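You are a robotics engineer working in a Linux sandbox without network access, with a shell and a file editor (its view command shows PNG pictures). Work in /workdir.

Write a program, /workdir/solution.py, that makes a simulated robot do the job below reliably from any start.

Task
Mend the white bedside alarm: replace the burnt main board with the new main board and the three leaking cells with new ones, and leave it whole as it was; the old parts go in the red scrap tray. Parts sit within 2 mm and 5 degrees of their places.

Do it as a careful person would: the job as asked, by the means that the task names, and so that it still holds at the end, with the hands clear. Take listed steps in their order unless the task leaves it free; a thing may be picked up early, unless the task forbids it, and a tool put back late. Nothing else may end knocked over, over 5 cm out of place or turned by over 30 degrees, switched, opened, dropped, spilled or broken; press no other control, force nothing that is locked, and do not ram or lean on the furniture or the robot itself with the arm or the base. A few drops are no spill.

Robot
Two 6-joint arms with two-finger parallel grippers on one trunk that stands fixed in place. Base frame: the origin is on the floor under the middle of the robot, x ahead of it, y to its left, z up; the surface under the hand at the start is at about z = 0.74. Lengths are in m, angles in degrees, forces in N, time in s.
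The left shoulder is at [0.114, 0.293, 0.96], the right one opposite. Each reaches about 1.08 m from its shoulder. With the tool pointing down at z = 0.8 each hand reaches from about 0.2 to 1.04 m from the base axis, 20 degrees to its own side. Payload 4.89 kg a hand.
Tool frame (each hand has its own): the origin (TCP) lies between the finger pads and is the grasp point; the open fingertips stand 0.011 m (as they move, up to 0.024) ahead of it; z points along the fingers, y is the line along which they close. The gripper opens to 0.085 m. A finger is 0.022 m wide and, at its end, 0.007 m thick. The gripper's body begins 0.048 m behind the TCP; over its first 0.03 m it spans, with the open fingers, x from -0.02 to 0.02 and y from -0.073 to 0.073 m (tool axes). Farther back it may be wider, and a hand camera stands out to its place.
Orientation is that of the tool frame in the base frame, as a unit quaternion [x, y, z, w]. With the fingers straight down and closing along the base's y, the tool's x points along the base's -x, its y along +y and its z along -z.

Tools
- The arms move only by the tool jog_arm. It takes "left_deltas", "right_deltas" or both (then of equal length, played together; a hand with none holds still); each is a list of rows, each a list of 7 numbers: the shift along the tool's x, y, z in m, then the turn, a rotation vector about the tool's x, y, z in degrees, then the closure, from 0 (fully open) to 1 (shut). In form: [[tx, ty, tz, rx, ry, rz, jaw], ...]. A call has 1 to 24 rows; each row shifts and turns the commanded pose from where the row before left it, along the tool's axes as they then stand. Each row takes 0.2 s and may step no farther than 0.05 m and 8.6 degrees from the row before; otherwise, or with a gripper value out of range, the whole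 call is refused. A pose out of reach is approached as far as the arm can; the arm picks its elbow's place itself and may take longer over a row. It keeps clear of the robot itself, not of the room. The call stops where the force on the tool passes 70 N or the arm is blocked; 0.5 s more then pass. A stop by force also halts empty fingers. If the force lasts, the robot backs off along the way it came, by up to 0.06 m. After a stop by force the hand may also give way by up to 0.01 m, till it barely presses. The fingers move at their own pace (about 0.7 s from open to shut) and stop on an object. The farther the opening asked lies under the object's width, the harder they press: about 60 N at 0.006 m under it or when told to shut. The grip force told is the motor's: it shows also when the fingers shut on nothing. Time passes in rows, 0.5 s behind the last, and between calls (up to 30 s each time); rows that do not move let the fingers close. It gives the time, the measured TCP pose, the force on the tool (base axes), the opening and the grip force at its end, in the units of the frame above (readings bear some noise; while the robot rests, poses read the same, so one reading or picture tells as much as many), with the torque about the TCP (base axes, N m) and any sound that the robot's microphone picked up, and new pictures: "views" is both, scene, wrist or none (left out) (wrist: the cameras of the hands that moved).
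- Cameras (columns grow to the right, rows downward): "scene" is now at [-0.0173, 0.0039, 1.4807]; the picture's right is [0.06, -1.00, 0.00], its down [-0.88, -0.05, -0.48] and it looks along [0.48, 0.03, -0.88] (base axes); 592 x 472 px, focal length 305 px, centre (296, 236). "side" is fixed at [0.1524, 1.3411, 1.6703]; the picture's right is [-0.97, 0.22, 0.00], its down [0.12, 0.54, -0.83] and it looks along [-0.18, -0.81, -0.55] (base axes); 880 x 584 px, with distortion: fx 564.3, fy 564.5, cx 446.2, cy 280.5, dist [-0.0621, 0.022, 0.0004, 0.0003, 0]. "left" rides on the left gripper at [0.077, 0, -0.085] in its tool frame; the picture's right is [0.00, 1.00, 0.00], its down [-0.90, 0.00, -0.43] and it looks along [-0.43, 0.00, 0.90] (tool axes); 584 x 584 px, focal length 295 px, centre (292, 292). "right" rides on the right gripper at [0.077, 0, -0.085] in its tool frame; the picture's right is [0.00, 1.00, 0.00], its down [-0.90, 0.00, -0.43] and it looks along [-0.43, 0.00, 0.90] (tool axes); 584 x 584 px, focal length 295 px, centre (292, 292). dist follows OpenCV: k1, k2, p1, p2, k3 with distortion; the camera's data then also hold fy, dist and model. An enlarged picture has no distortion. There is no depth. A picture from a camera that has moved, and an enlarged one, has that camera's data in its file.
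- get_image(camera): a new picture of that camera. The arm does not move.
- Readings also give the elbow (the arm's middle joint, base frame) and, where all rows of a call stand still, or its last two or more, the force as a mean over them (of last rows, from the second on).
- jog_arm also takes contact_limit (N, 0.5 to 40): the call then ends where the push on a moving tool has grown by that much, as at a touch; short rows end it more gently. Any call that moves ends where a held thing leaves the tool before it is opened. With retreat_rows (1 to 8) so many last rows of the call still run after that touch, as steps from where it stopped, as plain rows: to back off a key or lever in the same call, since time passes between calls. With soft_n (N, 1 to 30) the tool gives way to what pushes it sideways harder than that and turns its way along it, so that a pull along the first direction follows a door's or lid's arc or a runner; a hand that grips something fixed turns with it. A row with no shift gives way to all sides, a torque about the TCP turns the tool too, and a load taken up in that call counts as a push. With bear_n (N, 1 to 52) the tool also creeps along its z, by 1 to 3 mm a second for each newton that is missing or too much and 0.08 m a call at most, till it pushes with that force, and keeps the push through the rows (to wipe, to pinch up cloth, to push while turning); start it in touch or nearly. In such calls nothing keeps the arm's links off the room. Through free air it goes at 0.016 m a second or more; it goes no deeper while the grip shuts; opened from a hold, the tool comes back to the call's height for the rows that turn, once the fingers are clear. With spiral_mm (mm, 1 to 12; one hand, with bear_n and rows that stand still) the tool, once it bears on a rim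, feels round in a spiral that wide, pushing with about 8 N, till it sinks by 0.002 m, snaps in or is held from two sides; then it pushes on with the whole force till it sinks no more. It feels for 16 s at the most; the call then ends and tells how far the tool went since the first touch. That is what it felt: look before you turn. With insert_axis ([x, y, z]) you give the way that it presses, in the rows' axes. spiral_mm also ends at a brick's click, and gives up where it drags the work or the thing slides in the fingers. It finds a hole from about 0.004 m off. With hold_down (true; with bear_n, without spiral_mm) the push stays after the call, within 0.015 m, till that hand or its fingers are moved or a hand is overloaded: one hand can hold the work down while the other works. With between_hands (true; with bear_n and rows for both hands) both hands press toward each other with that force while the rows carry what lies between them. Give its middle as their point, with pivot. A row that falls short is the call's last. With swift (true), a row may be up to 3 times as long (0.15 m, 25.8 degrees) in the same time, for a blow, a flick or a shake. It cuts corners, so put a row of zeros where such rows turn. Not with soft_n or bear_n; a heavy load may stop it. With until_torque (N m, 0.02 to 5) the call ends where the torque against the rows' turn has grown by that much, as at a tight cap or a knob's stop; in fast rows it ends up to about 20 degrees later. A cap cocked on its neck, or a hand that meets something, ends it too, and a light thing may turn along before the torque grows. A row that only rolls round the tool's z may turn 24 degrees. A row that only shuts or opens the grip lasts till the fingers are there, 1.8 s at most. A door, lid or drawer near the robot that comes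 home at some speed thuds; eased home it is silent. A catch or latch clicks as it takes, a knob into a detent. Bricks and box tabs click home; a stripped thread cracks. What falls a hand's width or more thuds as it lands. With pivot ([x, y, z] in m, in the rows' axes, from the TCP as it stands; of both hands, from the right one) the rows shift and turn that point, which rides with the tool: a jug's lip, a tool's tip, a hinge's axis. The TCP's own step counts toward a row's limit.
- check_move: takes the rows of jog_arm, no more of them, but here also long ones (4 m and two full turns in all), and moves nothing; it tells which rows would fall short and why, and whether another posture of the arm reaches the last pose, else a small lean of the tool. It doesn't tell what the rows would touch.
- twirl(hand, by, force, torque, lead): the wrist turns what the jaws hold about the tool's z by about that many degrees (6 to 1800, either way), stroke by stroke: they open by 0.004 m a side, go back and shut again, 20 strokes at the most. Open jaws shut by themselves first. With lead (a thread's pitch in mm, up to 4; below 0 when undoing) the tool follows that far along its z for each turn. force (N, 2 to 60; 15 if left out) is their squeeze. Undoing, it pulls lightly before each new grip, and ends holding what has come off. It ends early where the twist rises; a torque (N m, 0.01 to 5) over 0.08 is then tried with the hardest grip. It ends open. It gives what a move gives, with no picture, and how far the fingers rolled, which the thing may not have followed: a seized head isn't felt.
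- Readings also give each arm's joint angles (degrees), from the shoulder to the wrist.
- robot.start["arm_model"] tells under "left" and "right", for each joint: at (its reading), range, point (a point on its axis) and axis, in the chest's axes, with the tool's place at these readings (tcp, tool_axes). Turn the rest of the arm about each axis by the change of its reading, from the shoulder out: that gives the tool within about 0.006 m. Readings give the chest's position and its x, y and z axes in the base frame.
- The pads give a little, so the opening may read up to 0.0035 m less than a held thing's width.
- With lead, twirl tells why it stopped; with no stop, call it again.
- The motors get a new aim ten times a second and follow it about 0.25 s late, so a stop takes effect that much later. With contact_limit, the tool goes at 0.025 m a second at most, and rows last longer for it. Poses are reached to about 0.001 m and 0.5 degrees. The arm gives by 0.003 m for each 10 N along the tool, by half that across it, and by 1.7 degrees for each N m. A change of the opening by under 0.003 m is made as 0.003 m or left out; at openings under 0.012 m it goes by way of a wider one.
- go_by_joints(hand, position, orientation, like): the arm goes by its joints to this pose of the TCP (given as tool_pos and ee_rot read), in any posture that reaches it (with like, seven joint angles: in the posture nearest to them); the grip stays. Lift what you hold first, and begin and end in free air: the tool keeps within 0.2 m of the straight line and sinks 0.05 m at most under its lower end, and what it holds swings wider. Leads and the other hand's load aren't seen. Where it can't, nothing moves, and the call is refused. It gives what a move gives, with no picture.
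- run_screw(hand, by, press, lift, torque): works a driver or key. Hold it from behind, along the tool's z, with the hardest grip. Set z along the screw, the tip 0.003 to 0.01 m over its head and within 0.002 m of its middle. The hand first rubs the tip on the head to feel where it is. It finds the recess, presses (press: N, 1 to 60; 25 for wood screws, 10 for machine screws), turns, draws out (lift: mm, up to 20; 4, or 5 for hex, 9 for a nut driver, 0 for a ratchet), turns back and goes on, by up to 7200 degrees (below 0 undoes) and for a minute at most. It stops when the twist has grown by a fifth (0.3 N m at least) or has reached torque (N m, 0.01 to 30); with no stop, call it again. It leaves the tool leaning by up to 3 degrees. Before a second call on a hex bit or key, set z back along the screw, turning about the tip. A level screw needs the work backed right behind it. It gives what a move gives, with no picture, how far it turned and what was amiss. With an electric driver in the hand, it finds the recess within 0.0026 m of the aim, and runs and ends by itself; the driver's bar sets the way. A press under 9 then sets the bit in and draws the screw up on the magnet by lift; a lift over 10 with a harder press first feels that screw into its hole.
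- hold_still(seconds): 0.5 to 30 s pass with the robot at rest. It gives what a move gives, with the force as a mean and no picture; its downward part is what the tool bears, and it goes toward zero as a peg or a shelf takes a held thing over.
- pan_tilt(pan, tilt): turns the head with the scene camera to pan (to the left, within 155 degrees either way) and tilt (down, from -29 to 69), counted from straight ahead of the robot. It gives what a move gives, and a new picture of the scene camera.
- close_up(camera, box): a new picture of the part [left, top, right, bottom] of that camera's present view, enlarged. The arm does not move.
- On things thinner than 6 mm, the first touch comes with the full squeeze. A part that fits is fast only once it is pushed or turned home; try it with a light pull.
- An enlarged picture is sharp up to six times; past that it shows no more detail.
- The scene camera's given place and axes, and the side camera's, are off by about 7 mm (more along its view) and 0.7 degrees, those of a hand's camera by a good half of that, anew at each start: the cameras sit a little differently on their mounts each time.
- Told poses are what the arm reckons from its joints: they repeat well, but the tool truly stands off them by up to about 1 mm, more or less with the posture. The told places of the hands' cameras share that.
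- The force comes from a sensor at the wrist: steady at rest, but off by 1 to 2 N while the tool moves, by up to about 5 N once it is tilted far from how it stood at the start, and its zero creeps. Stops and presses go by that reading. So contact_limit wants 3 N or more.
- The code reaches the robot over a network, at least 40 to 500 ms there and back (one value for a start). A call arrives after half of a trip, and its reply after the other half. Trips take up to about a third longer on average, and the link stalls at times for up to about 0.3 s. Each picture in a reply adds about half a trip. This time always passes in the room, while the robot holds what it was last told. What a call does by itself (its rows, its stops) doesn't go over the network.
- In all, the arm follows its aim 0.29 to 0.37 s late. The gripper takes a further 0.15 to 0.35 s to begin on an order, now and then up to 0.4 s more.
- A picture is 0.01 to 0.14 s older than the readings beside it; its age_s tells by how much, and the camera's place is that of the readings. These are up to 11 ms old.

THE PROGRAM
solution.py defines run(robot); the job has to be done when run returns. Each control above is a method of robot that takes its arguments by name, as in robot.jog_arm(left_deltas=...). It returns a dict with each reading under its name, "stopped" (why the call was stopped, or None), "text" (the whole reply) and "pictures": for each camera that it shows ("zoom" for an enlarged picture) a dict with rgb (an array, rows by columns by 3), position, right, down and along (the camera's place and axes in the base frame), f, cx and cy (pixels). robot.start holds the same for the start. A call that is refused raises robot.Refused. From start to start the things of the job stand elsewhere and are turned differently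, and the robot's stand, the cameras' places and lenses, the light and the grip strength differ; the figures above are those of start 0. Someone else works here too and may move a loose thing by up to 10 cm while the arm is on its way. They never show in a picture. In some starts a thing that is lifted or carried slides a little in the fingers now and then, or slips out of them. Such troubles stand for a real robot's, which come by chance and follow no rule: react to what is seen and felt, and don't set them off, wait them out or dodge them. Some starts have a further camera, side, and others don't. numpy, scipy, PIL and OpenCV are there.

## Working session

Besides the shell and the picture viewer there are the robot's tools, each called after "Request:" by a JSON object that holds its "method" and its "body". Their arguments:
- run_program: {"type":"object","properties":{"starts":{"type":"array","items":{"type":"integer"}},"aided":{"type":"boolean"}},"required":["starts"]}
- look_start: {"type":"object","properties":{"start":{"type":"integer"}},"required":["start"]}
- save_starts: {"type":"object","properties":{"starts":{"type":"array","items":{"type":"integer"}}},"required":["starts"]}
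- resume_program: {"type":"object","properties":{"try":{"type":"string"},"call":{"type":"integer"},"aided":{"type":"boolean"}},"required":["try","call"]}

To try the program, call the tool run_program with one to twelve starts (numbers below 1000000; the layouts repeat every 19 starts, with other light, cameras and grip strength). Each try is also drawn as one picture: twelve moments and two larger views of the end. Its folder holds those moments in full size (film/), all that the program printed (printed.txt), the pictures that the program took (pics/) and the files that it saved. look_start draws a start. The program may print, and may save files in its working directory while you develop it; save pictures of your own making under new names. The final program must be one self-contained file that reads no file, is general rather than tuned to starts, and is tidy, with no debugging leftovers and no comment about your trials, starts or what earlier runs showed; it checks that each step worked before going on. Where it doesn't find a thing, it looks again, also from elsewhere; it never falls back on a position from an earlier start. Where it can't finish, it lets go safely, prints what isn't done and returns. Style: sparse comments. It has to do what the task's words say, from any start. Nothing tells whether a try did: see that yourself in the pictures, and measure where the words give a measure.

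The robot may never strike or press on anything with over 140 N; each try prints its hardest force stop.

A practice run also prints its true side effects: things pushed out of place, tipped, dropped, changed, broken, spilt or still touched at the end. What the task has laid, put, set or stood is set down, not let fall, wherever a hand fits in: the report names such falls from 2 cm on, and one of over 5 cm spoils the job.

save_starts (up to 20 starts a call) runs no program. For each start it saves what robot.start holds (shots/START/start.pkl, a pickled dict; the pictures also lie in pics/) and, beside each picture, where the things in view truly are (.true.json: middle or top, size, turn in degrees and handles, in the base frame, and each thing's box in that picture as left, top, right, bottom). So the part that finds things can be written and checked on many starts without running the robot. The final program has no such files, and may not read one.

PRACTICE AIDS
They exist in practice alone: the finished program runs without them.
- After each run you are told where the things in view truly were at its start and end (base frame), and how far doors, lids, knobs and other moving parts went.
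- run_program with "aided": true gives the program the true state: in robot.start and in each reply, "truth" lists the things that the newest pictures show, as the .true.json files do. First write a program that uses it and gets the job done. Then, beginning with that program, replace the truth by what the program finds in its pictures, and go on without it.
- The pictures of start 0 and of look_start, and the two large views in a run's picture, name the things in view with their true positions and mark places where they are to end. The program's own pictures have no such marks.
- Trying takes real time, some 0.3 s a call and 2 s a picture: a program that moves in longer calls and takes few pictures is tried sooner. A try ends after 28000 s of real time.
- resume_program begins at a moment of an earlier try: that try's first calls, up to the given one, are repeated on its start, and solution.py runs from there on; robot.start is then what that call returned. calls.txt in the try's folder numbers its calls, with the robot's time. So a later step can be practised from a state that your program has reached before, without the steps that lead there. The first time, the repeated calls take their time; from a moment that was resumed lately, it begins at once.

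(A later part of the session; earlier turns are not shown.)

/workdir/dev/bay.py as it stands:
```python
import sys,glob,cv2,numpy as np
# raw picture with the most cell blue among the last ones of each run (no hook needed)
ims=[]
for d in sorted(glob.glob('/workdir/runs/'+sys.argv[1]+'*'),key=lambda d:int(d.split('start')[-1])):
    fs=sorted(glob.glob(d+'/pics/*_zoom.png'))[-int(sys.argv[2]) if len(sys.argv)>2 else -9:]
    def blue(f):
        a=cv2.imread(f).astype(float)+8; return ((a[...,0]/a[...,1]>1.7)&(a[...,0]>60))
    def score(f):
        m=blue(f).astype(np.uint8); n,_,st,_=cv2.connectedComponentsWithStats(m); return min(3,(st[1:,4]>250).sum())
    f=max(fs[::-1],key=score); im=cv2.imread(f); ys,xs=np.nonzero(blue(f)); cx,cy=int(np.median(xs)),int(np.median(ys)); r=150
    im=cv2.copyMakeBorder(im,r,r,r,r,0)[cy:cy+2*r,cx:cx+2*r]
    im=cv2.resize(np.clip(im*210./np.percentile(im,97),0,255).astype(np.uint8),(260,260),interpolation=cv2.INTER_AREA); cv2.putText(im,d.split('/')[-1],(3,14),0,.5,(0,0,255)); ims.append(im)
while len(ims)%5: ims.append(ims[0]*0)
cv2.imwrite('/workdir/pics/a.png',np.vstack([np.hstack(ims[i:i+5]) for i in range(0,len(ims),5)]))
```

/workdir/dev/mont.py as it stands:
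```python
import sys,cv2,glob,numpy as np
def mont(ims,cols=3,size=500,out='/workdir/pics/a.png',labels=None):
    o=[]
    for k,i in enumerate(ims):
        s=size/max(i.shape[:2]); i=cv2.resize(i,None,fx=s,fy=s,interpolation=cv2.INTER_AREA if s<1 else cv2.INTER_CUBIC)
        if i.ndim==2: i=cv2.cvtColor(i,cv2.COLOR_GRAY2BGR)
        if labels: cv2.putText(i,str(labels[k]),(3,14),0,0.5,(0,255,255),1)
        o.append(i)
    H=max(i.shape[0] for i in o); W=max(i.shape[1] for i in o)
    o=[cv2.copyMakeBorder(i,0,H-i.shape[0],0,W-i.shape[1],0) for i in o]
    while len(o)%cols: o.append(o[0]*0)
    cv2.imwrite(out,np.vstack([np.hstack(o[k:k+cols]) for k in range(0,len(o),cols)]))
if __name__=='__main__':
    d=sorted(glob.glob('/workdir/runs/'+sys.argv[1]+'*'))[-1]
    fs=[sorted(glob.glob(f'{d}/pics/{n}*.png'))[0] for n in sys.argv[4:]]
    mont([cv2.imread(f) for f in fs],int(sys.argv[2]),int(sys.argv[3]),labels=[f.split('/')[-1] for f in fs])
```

Request:
{"method": "run_program", "body": {"starts": [361,362,363,364,365,366,367,368,369,370,371,372], "aided": false}}

```text
start 361: the program ran to its end; ended at 642 s after 358 calls; force stops 0; side effects: none; picture: runs/079_start361/film.png
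truly, at the start (base frame, m): clock front case middle [0.393, 0.173, 0.759], turned -79.0 degrees; new main board middle [0.34, 0.033, 0.764], turned -90.0 degrees; clock back shell middle [0.391, 0.173, 0.775], turned -79.0 degrees; new cell middle [0.391, 0.005, 0.756], turned -144.0 degrees; new cell middle [0.265, -0.076, 0.756], turned 31.0 degrees; new cell middle [0.348, -0.213, 0.745], turned 40.0 degrees; battery bay lid middle [0.394, 0.159, 0.785], turned -79.0 degrees; red scrap tray top [0.49, -0.032, 0.755], turned -90.0 degrees; scrap tray middle [0.49, -0.032, 0.764], turned -90.0 degrees; leaflet middle [0.765, 0.066, 0.873], turned -82.0 degrees; teal t-shirt middle [0.594, 0.687, 0.776], its own corners (two of the hem, then the upper outer ends) [[0.539, 0.642, 0.741], [0.576, 0.758, 0.741], [0.517, 0.687, 0.744], [0.618, 0.607, 0.741]], the middle of its top edge [0.553, 0.607, 0.762], 14% lying open; project board middle [0.415, 0.173, 0.75], turned -90.0 degrees
truly, at the end (base frame, m): clock front case middle [0.4, 0.176, 0.759], turned -76.0 degrees; new main board middle [0.393, 0.197, 0.767], turned -76.0 degrees; clock back shell middle [0.399, 0.175, 0.775], turned -76.0 degrees; new cell middle [0.396, 0.185, 0.785], turned -75.0 degrees; new cell middle [0.402, 0.162, 0.784], turned -76.0 degrees; battery bay lid middle [0.402, 0.162, 0.785], turned -76.0 degrees; burnt main board middle [0.493, -0.079, 0.76], turned 0.0 degrees; leaking cell middle [0.491, -0.028, 0.76], turned 90.0 degrees; leaking cell middle [0.491, 0.012, 0.76], turned -90.0 degrees; leaking cell middle [0.49, 0.022, 0.76], turned 90.0 degrees; red scrap tray top [0.49, -0.032, 0.755], turned -90.0 degrees; banana plug middle [0.416, -0.452, 0.746], turned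 0.0 degrees; banana plug middle [0.454, -0.452, 0.746], turned 0.0 degrees; banana plug middle [0.374, -0.452, 0.746], turned 0.0 degrees; banana plug middle [0.336, -0.452, 0.746], turned 0.0 degrees; teal t-shirt middle [0.594, 0.687, 0.776], its own corners (two of the hem, then the upper outer ends) [[0.539, 0.642, 0.741], [0.576, 0.758, 0.741], [0.517, 0.687, 0.744], [0.618, 0.607, 0.741]], the middle of its top edge [0.553, 0.607, 0.762], 14% lying open
The clock is mended.

start 362: the program ran to its end; ended at 612 s after 343 calls; force stops 0; side effects: none; picture: runs/079_start362/film.png
truly, at the start (base frame, m): clock front case middle [0.413, 0.158, 0.759], turned -134.0 degrees; new main board middle [0.34, -0.017, 0.764], turned -90.0 degrees; clock back shell middle [0.411, 0.159, 0.775], turned -134.0 degrees; new cell middle [0.283, 0.007, 0.756], turned 2.0 degrees; new cell middle [0.232, -0.16, 0.745], turned -164.0 degrees; new cell middle [0.432, -0.248, 0.745], turned 157.0 degrees; battery bay lid middle [0.402, 0.149, 0.785], turned -134.0 degrees; red scrap tray top [0.49, -0.082, 0.755], turned -90.0 degrees; scrap tray middle [0.49, -0.082, 0.764], turned -90.0 degrees; leaflet middle [0.783, 0.143, 0.873], turned -95.0 degrees; teal t-shirt middle [0.594, 0.637, 0.776], its own corners (two of the hem, then the upper outer ends) [[0.539, 0.592, 0.741], [0.576, 0.708, 0.741], [0.517, 0.637, 0.744], [0.618, 0.557, 0.741]], the middle of its top edge [0.553, 0.557, 0.762], 14% lying open; project board middle [0.415, 0.123, 0.75], turned -90.0 degrees; folded grey t-shirt middle [0.664, -0.441, 0.769], turned -89.0 degrees; folded grey t-shirt middle [0.681, -0.436, 0.749], turned -91.0 degrees
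truly, at the end (base frame, m): clock front case middle [0.415, 0.159, 0.759], turned -132.0 degrees; new main board middle [0.429, 0.177, 0.767], turned -133.0 degrees; clock back shell middle [0.414, 0.16, 0.775], turned -132.0 degrees; new cell middle [0.421, 0.168, 0.784], turned -132.0 degrees; new cell middle [0.388, 0.132, 0.784], turned 47.0 degrees; new cell middle [0.404, 0.15, 0.785], turned -133.0 degrees; battery bay lid middle [0.404, 0.15, 0.785], turned -132.0 degrees; burnt main board middle [0.491, -0.128, 0.76], turned -180.0 degrees; leaking cell middle [0.49, -0.075, 0.76], turned -91.0 degrees; leaking cell middle [0.491, -0.05, 0.76], turned -91.0 degrees; leaking cell middle [0.49, -0.026, 0.76], turned -91.0 degrees; red scrap tray top [0.49, -0.082, 0.755], turned -90.0 degrees; teal t-shirt middle [0.594, 0.637, 0.776], its own corners (two of the hem, then the upper outer ends) [[0.539, 0.592, 0.741], [0.576, 0.708, 0.741], [0.517, 0.637, 0.744], [0.618, 0.557, 0.741]], the middle of its top edge [0.553, 0.557, 0.762], 14% lying open; banana plug middle [0.416, 0.748, 0.746], turned 180.0 degrees; banana plug middle [0.454, 0.748, 0.746], turned 180.0 degrees; banana plug middle [0.416, -0.502, 0.746], turned 0.0 degrees
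The clock is mended.

start 363: the program ran to its end; ended at 863 s after 391 calls; force stops 0; side effects: none; picture: runs/079_start363/film.png
truly, at the start (base frame, m): clock front case middle [0.382, 0.146, 0.759], turned -57.0 degrees; new main board middle [0.34, -0.067, 0.764], turned -90.0 degrees; clock back shell middle [0.38, 0.145, 0.775], turned -57.0 degrees; new cell middle [0.463, 0.031, 0.756], turned -76.0 degrees; new cell middle [0.425, -0.019, 0.756], turned -77.0 degrees; new cell middle [0.309, -0.308, 0.745], turned -134.0 degrees; battery bay lid middle [0.388, 0.133, 0.785], turned -57.0 degrees; red scrap tray top [0.49, -0.132, 0.755], turned -90.0 degrees; leaflet middle [0.798, -0.024, 0.873], turned -89.0 degrees; teal t-shirt middle [0.594, 0.587, 0.776], its own corners (two of the hem, then the upper outer ends) [[0.539, 0.542, 0.741], [0.576, 0.658, 0.741], [0.517, 0.587, 0.744], [0.618, 0.507, 0.741]], the middle of its top edge [0.553, 0.507, 0.762], 14% lying open; scrap tray middle [0.49, -0.132, 0.764], turned -90.0 degrees; folded grey t-shirt middle [0.664, -0.491, 0.769], turned -89.0 degrees; folded grey t-shirt middle [0.681, -0.486, 0.749], turned -91.0 degrees; banana plug middle [0.454, 0.698, 0.746], turned 180.0 degrees; banana plug middle [0.416, 0.698, 0.746], turned 180.0 degrees; project board middle [0.415, 0.073, 0.75], turned -90.0 degrees
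truly, at the end (base frame, m): clock front case middle [0.389, 0.149, 0.759], turned -57.0 degrees; new main board middle [0.376, 0.167, 0.767], turned -57.0 degrees; clock back shell middle [0.388, 0.148, 0.775], turned -58.0 degrees; new cell middle [0.395, 0.136, 0.785], turned -57.0 degrees; new cell middle [0.408, 0.116, 0.784], turned -58.0 degrees; new cell middle [0.382, 0.157, 0.785], turned -58.0 degrees; battery bay lid middle [0.395, 0.136, 0.785], turned -58.0 degrees; burnt main board middle [0.491, -0.178, 0.76], turned -1.0 degrees; leaking cell middle [0.492, -0.127, 0.76], turned 90.0 degrees; leaking cell middle [0.491, -0.104, 0.76], turned 89.0 degrees; leaking cell middle [0.489, -0.079, 0.76], turned 89.0 degrees; red scrap tray top [0.49, -0.132, 0.755], turned -90.0 degrees; teal t-shirt middle [0.594, 0.587, 0.776], its own corners (two of the hem, then the upper outer ends) [[0.539, 0.542, 0.741], [0.576, 0.658, 0.741], [0.517, 0.587, 0.744], [0.618, 0.507, 0.741]], the middle of its top edge [0.553, 0.507, 0.762], 14% lying open; banana plug middle [0.416, 0.698, 0.746], turned 180.0 degrees; banana plug middle [0.454, 0.698, 0.746], turned 180.0 degrees; scrap tray middle [0.49, -0.132, 0.764], turned -90.0 degrees
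The clock is mended.

start 364: the program ran to its end; ended at 853 s after 432 calls; force stops 0; side effects: none; picture: runs/079_start364/film.png
truly, at the start (base frame, m): clock front case middle [0.451, 0.073, 0.759], turned -128.0 degrees; new main board middle [0.426, -0.076, 0.764], turned -96.0 degrees; clock back shell middle [0.45, 0.075, 0.775], turned -128.0 degrees; new cell middle [0.41, -0.17, 0.756], turned 8.0 degrees; new cell middle [0.351, -0.183, 0.756], turned 17.0 degrees; new cell middle [0.431, -0.235, 0.756], turned -114.0 degrees; battery bay lid middle [0.441, 0.064, 0.785], turned -128.0 degrees; red scrap tray top [0.568, -0.157, 0.755], turned -96.0 degrees; teal t-shirt middle [0.644, 0.587, 0.776], its own corners (two of the hem, then the upper outer ends) [[0.589, 0.542, 0.741], [0.626, 0.658, 0.741], [0.567, 0.587, 0.744], [0.668, 0.507, 0.741]], the middle of its top edge [0.603, 0.507, 0.762], 14% lying open; scrap tray middle [0.568, -0.157, 0.764], turned -96.0 degrees; leaflet middle [0.852, 0.146, 0.873], turned -88.0 degrees; project board middle [0.515, 0.055, 0.75], turned -96.0 degrees; folded grey t-shirt middle [0.714, -0.491, 0.769], turned -89.0 degrees; folded grey t-shirt middle [0.731, -0.486, 0.749], turned -91.0 degrees
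truly, at the end (base frame, m): clock front case middle [0.455, 0.079, 0.759], turned -127.0 degrees; new main board middle [0.467, 0.097, 0.767], turned -127.0 degrees; clock back shell middle [0.454, 0.08, 0.775], turned -127.0 degrees; new cell middle [0.445, 0.069, 0.784], turned -127.0 degrees; new cell middle [0.431, 0.049, 0.785], turned -127.0 degrees; new cell middle [0.46, 0.088, 0.785], turned -127.0 degrees; battery bay lid middle [0.445, 0.069, 0.785], turned -127.0 degrees; burnt main board middle [0.566, -0.201, 0.76], turned 174.0 degrees; leaking cell middle [0.57, -0.147, 0.76], turned -97.0 degrees; leaking cell middle [0.571, -0.126, 0.76], turned -96.0 degrees; leaking cell middle [0.575, -0.101, 0.76], turned -97.0 degrees; red scrap tray top [0.568, -0.157, 0.755], turned -96.0 degrees; banana plug middle [0.424, 0.698, 0.746], turned 180.0 degrees; banana plug middle [0.466, 0.698, 0.746], turned 180.0 degrees; banana plug middle [0.504, 0.698, 0.746], turned 180.0 degrees; banana plug middle [0.306, 0.698, 0.746], turned -180.0 degrees
The clock is mended.

start 365: the program ran to its end; ended at 793 s after 407 calls; force stops 0; side effects: none; picture: runs/079_start365/film.png
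truly, at the start (base frame, m): clock front case middle [0.345, 0.077, 0.759], turned -79.0 degrees; new main board middle [0.349, -0.05, 0.764], turned -94.0 degrees; clock back shell middle [0.344, 0.076, 0.775], turned -79.0 degrees; new cell middle [0.397, -0.066, 0.756], turned 131.0 degrees; new cell middle [0.475, -0.128, 0.756], turned 59.0 degrees; new cell middle [0.269, -0.182, 0.756], turned 153.0 degrees; battery bay lid middle [0.346, 0.063, 0.785], turned -79.0 degrees; red scrap tray top [0.513, 0.047, 0.755], turned -24.0 degrees; scrap tray middle [0.513, 0.047, 0.764], turned -24.0 degrees; leaflet middle [0.772, 0.231, 0.873], turned -99.0 degrees; project board middle [0.433, 0.084, 0.75], turned -94.0 degrees; teal t-shirt middle [0.594, 0.637, 0.776], its own corners (two of the hem, then the upper outer ends) [[0.539, 0.592, 0.741], [0.576, 0.708, 0.741], [0.517, 0.637, 0.744], [0.618, 0.557, 0.741]], the middle of its top edge [0.553, 0.557, 0.762], 14% lying open; folded grey t-shirt middle [0.664, -0.441, 0.769], turned -89.0 degrees; folded grey t-shirt middle [0.681, -0.436, 0.749], turned -91.0 degrees
truly, at the end (base frame, m): clock front case middle [0.34, 0.077, 0.759], turned -75.0 degrees; new main board middle [0.333, 0.098, 0.767], turned -75.0 degrees; clock back shell middle [0.338, 0.077, 0.775], turned -75.0 degrees; new cell middle [0.336, 0.087, 0.784], turned 104.0 degrees; new cell middle [0.348, 0.04, 0.784], turned -75.0 degrees; new cell middle [0.342, 0.063, 0.785], turned -75.0 degrees; battery bay lid middle [0.342, 0.063, 0.785], turned -75.0 degrees; burnt main board middle [0.554, 0.028, 0.76], turned -115.0 degrees; leaking cell middle [0.505, 0.051, 0.76], turned -24.0 degrees; leaking cell middle [0.483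, 0.059, 0.76], turned -23.0 degrees; leaking cell middle [0.459, 0.07, 0.76], turned -24.0 degrees; red scrap tray top [0.513, 0.047, 0.755], turned -24.0 degrees; teal t-shirt middle [0.594, 0.637, 0.776], its own corners (two of the hem, then the upper outer ends) [[0.539, 0.592, 0.741], [0.576, 0.708, 0.741], [0.517, 0.637, 0.744], [0.618, 0.557, 0.741]], the middle of its top edge [0.553, 0.557, 0.762], 14% lying open; banana plug middle [0.416, 0.748, 0.746], turned 180.0 degrees; banana plug middle [0.454, 0.748, 0.746], turned 180.0 degrees; banana plug middle [0.416, -0.502, 0.746], turned 0.0 degrees
The clock is mended.

start 366: the program ran to its end; ended at 753 s after 382 calls; force stops 0; side effects: none; picture: runs/079_start366/film.png
truly, at the start (base frame, m): clock front case middle [0.395, 0.15, 0.759], turned -96.0 degrees; new main board middle [0.345, -0.067, 0.764], turned -89.0 degrees; clock back shell middle [0.393, 0.15, 0.775], turned -96.0 degrees; new cell middle [0.288, -0.159, 0.756], turned 100.0 degrees; new cell middle [0.419, 0.017, 0.756], turned 129.0 degrees; new cell middle [0.37, -0.26, 0.745], turned -89.0 degrees; battery bay lid middle [0.391, 0.136, 0.785], turned -96.0 degrees; red scrap tray top [0.496, -0.13, 0.755], turned -89.0 degrees; teal t-shirt middle [0.594, 0.587, 0.776], its own corners (two of the hem, then the upper outer ends) [[0.539, 0.542, 0.741], [0.576, 0.658, 0.741], [0.517, 0.587, 0.744], [0.618, 0.507, 0.741]], the middle of its top edge [0.553, 0.507, 0.762], 14% lying open; scrap tray middle [0.496, -0.13, 0.764], turned -89.0 degrees; leaflet middle [0.754, 0.058, 0.873], turned -85.0 degrees; banana plug middle [0.454, 0.698, 0.746], turned 180.0 degrees; project board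 middle [0.417, 0.074, 0.75], turned -89.0 degrees; banana plug middle [0.416, 0.698, 0.746], turned 180.0 degrees
truly, at the end (base frame, m): clock front case middle [0.401, 0.152, 0.759], turned -94.0 degrees; new main board middle [0.401, 0.174, 0.767], turned -94.0 degrees; clock back shell middle [0.399, 0.152, 0.775], turned -94.0 degrees; new cell middle [0.4, 0.162, 0.785], turned -94.0 degrees; new cell middle [0.398, 0.138, 0.784], turned -95.0 degrees; new cell middle [0.396, 0.114, 0.784], turned 86.0 degrees; battery bay lid middle [0.398, 0.138, 0.785], turned -94.0 degrees; burnt main board middle [0.495, -0.082, 0.76], turned -179.0 degrees; leaking cell middle [0.497, -0.133, 0.76], turned -89.0 degrees; leaking cell middle [0.496, -0.159, 0.76], turned -90.0 degrees; leaking cell middle [0.499, -0.187, 0.76], turned -88.0 degrees; red scrap tray top [0.496, -0.129, 0.755], turned -89.0 degrees; teal t-shirt middle [0.594, 0.587, 0.776], its own corners (two of the hem, then the upper outer ends) [[0.539, 0.542, 0.741], [0.576, 0.658, 0.741], [0.517, 0.587, 0.744], [0.618, 0.507, 0.741]], the middle of its top edge [0.553, 0.507, 0.762], 14% lying open; banana plug middle [0.454, 0.698, 0.746], turned 180.0 degrees; scrap tray middle [0.496, -0.129, 0.764], turned -89.0 degrees; banana plug middle [0.416, -0.552, 0.746], turned 0.0 degrees
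The clock is mended.

start 367: the program ran to its end; ended at 787 s after 415 calls; force stops 0; side effects: none; picture: runs/079_start367/film.png
truly, at the start (base frame, m): clock front case middle [0.518, 0.081, 0.759], turned -106.0 degrees; new main board middle [0.355, -0.087, 0.764], turned -91.0 degrees; clock back shell middle [0.517, 0.082, 0.775], turned -106.0 degrees; new cell middle [0.417, 0.065, 0.756], turned -44.0 degrees; new cell middle [0.408, -0.021, 0.756], turned 100.0 degrees; new cell middle [0.28, -0.256, 0.756], turned -40.0 degrees; battery bay lid middle [0.513, 0.068, 0.785], turned -106.0 degrees; red scrap tray top [0.504, -0.155, 0.755], turned -91.0 degrees; scrap tray middle [0.504, -0.155, 0.764], turned -91.0 degrees; leaflet middle [0.786, 0.125, 0.873], turned -70.0 degrees; project board middle [0.433, 0.051, 0.75], turned -91.0 degrees; folded grey t-shirt middle [0.664, -0.491, 0.769], turned -89.0 degrees; folded grey t-shirt middle [0.681, -0.486, 0.749], turned -91.0 degrees; teal t-shirt middle [0.593, 0.587, 0.776], its own corners (two of the hem, then the upper outer ends) [[0.538, 0.542, 0.741], [0.576, 0.658, 0.741], [0.517, 0.587, 0.744], [0.618, 0.507, 0.741]], the middle of its top edge [0.553, 0.507, 0.762], 14% lying open
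truly, at the end (base frame, m): clock front case middle [0.526, 0.082, 0.759], turned -106.0 degrees; new main board middle [0.53, 0.104, 0.767], turned -106.0 degrees; clock back shell middle [0.524, 0.083, 0.775], turned -106.0 degrees; new cell middle [0.527, 0.092, 0.784], turned -106.0 degrees; new cell middle [0.52, 0.069, 0.785], turned -107.0 degrees; new cell middle [0.513, 0.046, 0.784], turned -106.0 degrees; battery bay lid middle [0.52, 0.069, 0.785], turned -106.0 degrees; burnt main board middle [0.504, -0.201, 0.76], turned -180.0 degrees; leaking cell middle [0.506, -0.15, 0.76], turned -92.0 degrees; leaking cell middle [0.505, -0.126, 0.76], turned -91.0 degrees; leaking cell middle [0.505, -0.097, 0.76], turned -90.0 degrees; red scrap tray top [0.504, -0.155, 0.755], turned -91.0 degrees; teal t-shirt middle [0.593, 0.587, 0.776], its own corners (two of the hem, then the upper outer ends) [[0.538, 0.542, 0.741], [0.576, 0.658, 0.741], [0.517, 0.587, 0.744], [0.618, 0.507, 0.741]], the middle of its top edge [0.553, 0.507, 0.762], 14% lying open; banana plug middle [0.416, 0.698, 0.746], turned -180.0 degrees; banana plug middle [0.454, 0.698, 0.746], turned -180.0 degrees; banana plug middle [0.374, 0.698, 0.746], turned -180.0 degrees
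The clock is mended.

start 368: the program ran to its end; ended at 887 s after 414 calls; force stops 0; side effects: none; picture: runs/079_start368/film.png
truly, at the start (base frame, m): clock front case middle [0.463, 0.172, 0.759], turned -72.0 degrees; new main board middle [0.34, -0.017, 0.764], turned -90.0 degrees; clock back shell middle [0.462, 0.171, 0.775], turned -72.0 degrees; new cell middle [0.245, -0.086, 0.745], turned 1.0 degrees; new cell middle [0.25, -0.037, 0.754], turned 102.0 degrees; new cell middle [0.268, -0.254, 0.745], turned -174.0 degrees; battery bay lid middle [0.466, 0.158, 0.785], turned -72.0 degrees; red scrap tray top [0.496, -0.037, 0.755], turned -86.0 degrees; scrap tray middle [0.496, -0.037, 0.764], turned -86.0 degrees; project board middle [0.415, 0.123, 0.75], turned -90.0 degrees; leaflet middle [0.791, 0.172, 0.873], turned -100.0 degrees; teal t-shirt middle [0.594, 0.637, 0.776], its own corners (two of the hem, then the upper outer ends) [[0.539, 0.592, 0.741], [0.576, 0.708, 0.741], [0.517, 0.637, 0.744], [0.618, 0.557, 0.741]], the middle of its top edge [0.553, 0.557, 0.762], 14% lying open
truly, at the end (base frame, m): clock front case middle [0.463, 0.175, 0.759], turned -70.0 degrees; new main board middle [0.454, 0.195, 0.767], turned -70.0 degrees; clock back shell middle [0.461, 0.174, 0.775], turned -70.0 degrees; new cell middle [0.458, 0.184, 0.784], turned -70.0 degrees; new cell middle [0.474, 0.139, 0.784], turned -70.0 degrees; new cell middle [0.466, 0.161, 0.784], turned -70.0 degrees; battery bay lid middle [0.466, 0.161, 0.785], turned -70.0 degrees; burnt main board middle [0.498, -0.086, 0.76], turned 5.0 degrees; leaking cell middle [0.493, -0.039, 0.76], turned 95.0 degrees; leaking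 cell middle [0.492, -0.009, 0.76], turned 94.0 degrees; leaking cell middle [0.493, 0.018, 0.76], turned 92.0 degrees; red scrap tray top [0.497, -0.039, 0.755], turned -86.0 degrees; teal t-shirt middle [0.594, 0.637, 0.776], its own corners (two of the hem, then the upper outer ends) [[0.539, 0.592, 0.741], [0.576, 0.708, 0.741], [0.517, 0.637, 0.744], [0.618, 0.557, 0.741]], the middle of its top edge [0.553, 0.557, 0.762], 14% lying open; banana plug middle [0.416, 0.748, 0.746], turned 180.0 degrees; banana plug middle [0.454, 0.748, 0.746], turned 180.0 degrees; banana plug middle [0.374, 0.748, 0.746], turned 180.0 degrees
The clock is mended.

start 369: the program ran to its end; ended at 686 s after 373 calls; force stops 0; side effects: none; picture: runs/079_start369/film.png
truly, at the start (base frame, m): clock front case middle [0.414, 0.115, 0.759], turned -67.0 degrees; new main board middle [0.39, -0.067, 0.764], turned -90.0 degrees; clock back shell middle [0.412, 0.114, 0.775], turned -67.0 degrees; new cell middle [0.525, 0.053, 0.756], turned -104.0 degrees; new cell middle [0.529, -0.018, 0.756], turned -97.0 degrees; new cell middle [0.365, -0.291, 0.745], turned -80.0 degrees; battery bay lid middle [0.418, 0.101, 0.785], turned -67.0 degrees; red scrap tray top [0.54, -0.132, 0.755], turned -90.0 degrees; scrap tray middle [0.54, -0.132, 0.764], turned -90.0 degrees; leaflet middle [0.796, -0.017, 0.873], turned -106.0 degrees; project board middle [0.465, 0.073, 0.75], turned -90.0 degrees; teal t-shirt middle [0.644, 0.587, 0.776], its own corners (two of the hem, then the upper outer ends) [[0.589, 0.542, 0.741], [0.626, 0.658, 0.741], [0.567, 0.587, 0.744], [0.668, 0.507, 0.741]], the middle of its top edge [0.603, 0.507, 0.762], 14%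 lying open
truly, at the end (base frame, m): clock front case middle [0.427, 0.123, 0.759], turned -67.0 degrees; new main board middle [0.417, 0.142, 0.767], turned -66.0 degrees; clock back shell middle [0.426, 0.122, 0.775], turned -67.0 degrees; new cell middle [0.44, 0.087, 0.784], turned -67.0 degrees; new cell middle [0.431, 0.109, 0.785], turned -67.0 degrees; new cell middle [0.422, 0.131, 0.784], turned -67.0 degrees; battery bay lid middle [0.431, 0.109, 0.785], turned -67.0 degrees; burnt main board middle [0.539, -0.085, 0.76], turned -179.0 degrees; leaking cell middle [0.542, -0.138, 0.76], turned -90.0 degrees; leaking cell middle [0.537, -0.164, 0.76], turned 89.0 degrees; leaking cell middle [0.541, -0.183, 0.76], turned -89.0 degrees; red scrap tray top [0.54, -0.132, 0.755], turned -90.0 degrees; banana plug middle [0.424, 0.698, 0.746], turned 180.0 degrees; banana plug middle [0.386, 0.698, 0.746], turned -180.0 degrees; banana plug middle [0.466, 0.698, 0.746], turned 180.0 degrees; banana plug middle [0.344, 0.698, 0.746], turned 180.0 degrees
The clock is mended.

start 370: the program ran to its end; ended at 780 s after 360 calls; force stops 0; side effects: none; picture: runs/079_start370/film.png
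truly, at the start (base frame, m): clock front case middle [0.376, 0.032, 0.759], turned -111.0 degrees; new main board middle [0.341, -0.132, 0.764], turned -91.0 degrees; clock back shell middle [0.374, 0.033, 0.775], turned -111.0 degrees; new cell middle [0.266, -0.219, 0.756], turned 25.0 degrees; new cell middle [0.249, -0.114, 0.753], turned 97.0 degrees; new cell middle [0.309, -0.294, 0.756], turned 20.0 degrees; battery bay lid middle [0.369, 0.02, 0.785], turned -111.0 degrees; red scrap tray top [0.49, -0.199, 0.755], turned -91.0 degrees; folded grey t-shirt middle [0.664, -0.541, 0.769], turned -89.0 degrees; folded grey t-shirt middle [0.681, -0.536, 0.749], turned -91.0 degrees; scrap tray middle [0.49, -0.199, 0.764], turned -91.0 degrees; leaflet middle [0.807, 0.135, 0.873], turned -71.0 degrees; project board middle [0.419, 0.007, 0.75], turned -91.0 degrees; banana plug middle [0.454, -0.602, 0.746], turned 0.0 degrees; teal t-shirt middle [0.594, 0.537, 0.776], its own corners (two of the hem, then the upper outer ends) [[0.539, 0.492, 0.741], [0.576, 0.608, 0.741], [0.517, 0.537, 0.744], [0.618, 0.457, 0.741]], the middle of its top edge [0.553, 0.457, 0.762], 14% lying open
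truly, at the end (base frame, m): clock front case middle [0.381, 0.032, 0.759], turned -111.0 degrees; new main board middle [0.387, 0.053, 0.767], turned -111.0 degrees; clock back shell middle [0.379, 0.033, 0.775], turned -111.0 degrees; new cell middle [0.374, 0.02, 0.784], turned -111.0 degrees; new cell middle [0.383, 0.042, 0.785], turned -111.0 degrees; new cell middle [0.366, -0.003, 0.784], turned -111.0 degrees; battery bay lid middle [0.374, 0.02, 0.785], turned -111.0 degrees; burnt main board middle [0.489, -0.246, 0.76], turned 179.0 degrees; leaking cell middle [0.491, -0.194, 0.76], turned -90.0 degrees; leaking cell middle [0.49, -0.169, 0.76], turned -91.0 degrees; leaking cell middle [0.492, -0.139, 0.76], turned -92.0 degrees; red scrap tray top [0.49, -0.199, 0.755], turned -91.0 degrees; banana plug middle [0.416, 0.648, 0.746], turned 180.0 degrees; banana plug middle [0.454, 0.648, 0.746], turned 180.0 degrees; banana plug middle [0.374, 0.648, 0.746], turned 180.0 degrees; banana plug middle [0.336, 0.648, 0.746], turned -180.0 degrees
The clock is mended.

start 371: the program ran to its end; ended at 650 s after 361 calls; force stops 0; side effects: none; picture: runs/079_start371/film.png
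truly, at the start (base frame, m): clock front case middle [0.503, 0.149, 0.759], turned -122.0 degrees; new main board middle [0.501, 0.022, 0.764], turned -90.0 degrees; clock back shell middle [0.501, 0.15, 0.775], turned -122.0 degrees; new cell middle [0.377, -0.075, 0.745], turned -9.0 degrees; new cell middle [0.456, -0.023, 0.756], turned 179.0 degrees; new cell middle [0.464, -0.141, 0.756], turned 175.0 degrees; battery bay lid middle [0.494, 0.138, 0.785], turned -122.0 degrees; red scrap tray top [0.651, -0.043, 0.755], turned -90.0 degrees; scrap tray middle [0.651, -0.043, 0.764], turned -90.0 degrees; project board middle [0.577, 0.162, 0.75], turned -90.0 degrees; teal t-shirt middle [0.744, 0.687, 0.776], its own corners (two of the hem, then the upper outer ends) [[0.689, 0.642, 0.741], [0.726, 0.758, 0.741], [0.667, 0.687, 0.744], [0.768, 0.607, 0.741]], the middle of its top edge [0.703, 0.607, 0.762], 14% lying open; leaflet middle [0.943, 0.269, 0.873], turned -94.0 degrees; folded grey t-shirt middle [0.814, -0.391, 0.769], turned -89.0 degrees; folded grey t-shirt middle [0.831, -0.386, 0.749], turned -91.0 degrees
truly, at the end (base frame, m): clock front case middle [0.509, 0.151, 0.759], turned -122.0 degrees; new main board middle [0.52, 0.171, 0.767], turned -122.0 degrees; clock back shell middle [0.508, 0.152, 0.775], turned -122.0 degrees; new cell middle [0.513, 0.161, 0.784], turned -123.0 degrees; new cell middle [0.501, 0.14, 0.784], turned -122.0 degrees; new cell middle [0.488, 0.12, 0.784], turned -122.0 degrees; battery bay lid middle [0.501, 0.14, 0.785], turned -122.0 degrees; burnt main board middle [0.65, -0.091, 0.76], turned 179.0 degrees; leaking cell middle [0.649, -0.039, 0.76], turned -90.0 degrees; leaking cell middle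 [0.652, -0.012, 0.76], turned -90.0 degrees; leaking cell middle [0.652, 0.013, 0.76], turned -90.0 degrees; red scrap tray top [0.651, -0.044, 0.755], turned -90.0 degrees; jack plug middle [0.406, -0.453, 0.746], turned 0.0 degrees; jack plug middle [0.444, -0.453, 0.746], turned 0.0 degrees; banana plug middle [0.486, -0.452, 0.746], turned 0.0 degrees; banana plug middle [0.524, -0.452, 0.746], turned 0.0 degrees
The clock is mended.

start 372: the program ran to its end; ended at 682 s after 370 calls; force stops 0; side effects: none; picture: runs/079_start372/film.png
truly, at the start (base frame, m): clock front case middle [0.525, 0.193, 0.759], turned -109.0 degrees; new main board middle [0.39, -0.017, 0.764], turned -90.0 degrees; clock back shell middle [0.524, 0.193, 0.775], turned -109.0 degrees; new cell middle [0.322, -0.051, 0.756], turned 103.0 degrees; new cell middle [0.535, 0.047, 0.756], turned -150.0 degrees; new cell middle [0.431, -0.206, 0.745], turned 84.0 degrees; battery bay lid middle [0.519, 0.18, 0.785], turned -109.0 degrees; red scrap tray top [0.54, -0.082, 0.755], turned -90.0 degrees; scrap tray middle [0.54, -0.082, 0.764], turned -90.0 degrees; leaflet middle [0.842, 0.069, 0.873], turned -107.0 degrees; folded grey t-shirt middle [0.714, -0.441, 0.769], turned -89.0 degrees; folded grey t-shirt middle [0.731, -0.436, 0.749], turned -91.0 degrees; project board middle [0.465, 0.123, 0.75], turned -90.0 degrees; teal t-shirt middle [0.644, 0.637, 0.776], its own corners (two of the hem, then the upper outer ends) [[0.589, 0.592, 0.741], [0.626, 0.708, 0.741], [0.567, 0.637, 0.744], [0.668, 0.557, 0.741]], the middle of its top edge [0.603, 0.557, 0.762], 14% lying open
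truly, at the end (base frame, m): clock front case middle [0.533, 0.193, 0.759], turned -109.0 degrees; new main board middle [0.539, 0.214, 0.767], turned -109.0 degrees; clock back shell middle [0.531, 0.193, 0.775], turned -109.0 degrees; new cell middle [0.535, 0.203, 0.785], turned -109.0 degrees; new cell middle [0.527, 0.18, 0.785], turned -109.0 degrees; new cell middle [0.519, 0.157, 0.785], turned -109.0 degrees; battery bay lid middle [0.527, 0.18, 0.785], turned -109.0 degrees; burnt main board middle [0.542, -0.129, 0.76], turned -179.0 degrees; leaking cell middle [0.541, -0.075, 0.76], turned -90.0 degrees; leaking cell middle [0.54, -0.05, 0.76], turned -90.0 degrees; leaking cell middle [0.542, -0.026, 0.76], turned -90.0 degrees; red scrap tray top [0.54, -0.082, 0.755], turned -90.0 degrees; banana plug middle [0.424, 0.748, 0.746], turned 180.0 degrees; banana plug middle [0.424, -0.502, 0.746], turned 0.0 degrees; banana plug middle [0.386, 0.748, 0.746], turned -180.0 degrees; banana plug middle [0.466, 0.748, 0.746], turned 180.0 degrees
The clock is mended.
```

```bash
cd /workdir; (cd dev && python3 bay.py 079); cat > dev/slips.py <<'E'
import glob,sys,cv2
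sys.path.insert(0,'/workdir/dev')
from mont import mont
ims,labels=[],[]
for d in sorted(glob.glob('/workdir/runs/'+sys.argv[1]+'_*')):
    fs=[f for f in sorted(glob.glob(d+'/pics/*.png')) if int(f.split('/')[-1][:3])>0]
    calls=[l.split() for l in open(d+'/calls.txt')]
    pc=[int(c[0]) for c in calls if c[3] in('close_up','get_image','pan_tilt')]
    hs=[int(c[0]) for c in calls if c[3]=='hold_still']
    print(d.split('/')[-1],'left-the-tool at',hs,'pictures',len(fs),'searches',sum(c[3]=='get_image' for c in calls)-2)
    for h in hs:
        k=sum(p<h for p in pc)
        for i in range(k-2,k+4):
            ims.append(cv2.imread(fs[i])); labels.append('%s c%d%s'%(d.split('start')[-1],pc[i],'*' if i==k else ''))
if ims: mont(ims,6,220,out='/workdir/pics/b.png',labels=labels)
E
python3 dev/slips.py 079; cat runs/079_*/printed.txt | sort | uniq -c
```

```text
079_start361 left-the-tool at [] pictures 62 searches 0
079_start362 left-the-tool at [] pictures 56 searches 0
079_start363 left-the-tool at [] pictures 62 searches 0
079_start364 left-the-tool at [285] pictures 82 searches 0
079_start365 left-the-tool at [] pictures 71 searches 1
079_start366 left-the-tool at [] pictures 65 searches 0
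079_start367 left-the-tool at [68] pictures 74 searches 1
079_start368 left-the-tool at [] pictures 67 searches 0
079_start369 left-the-tool at [] pictures 62 searches 0
079_start370 left-the-tool at [] pictures 60 searches 0
079_start371 left-the-tool at [275] pictures 62 searches 2
079_start372 left-the-tool at [] pictures 63 searches 0
     12 The clock is mended.
```

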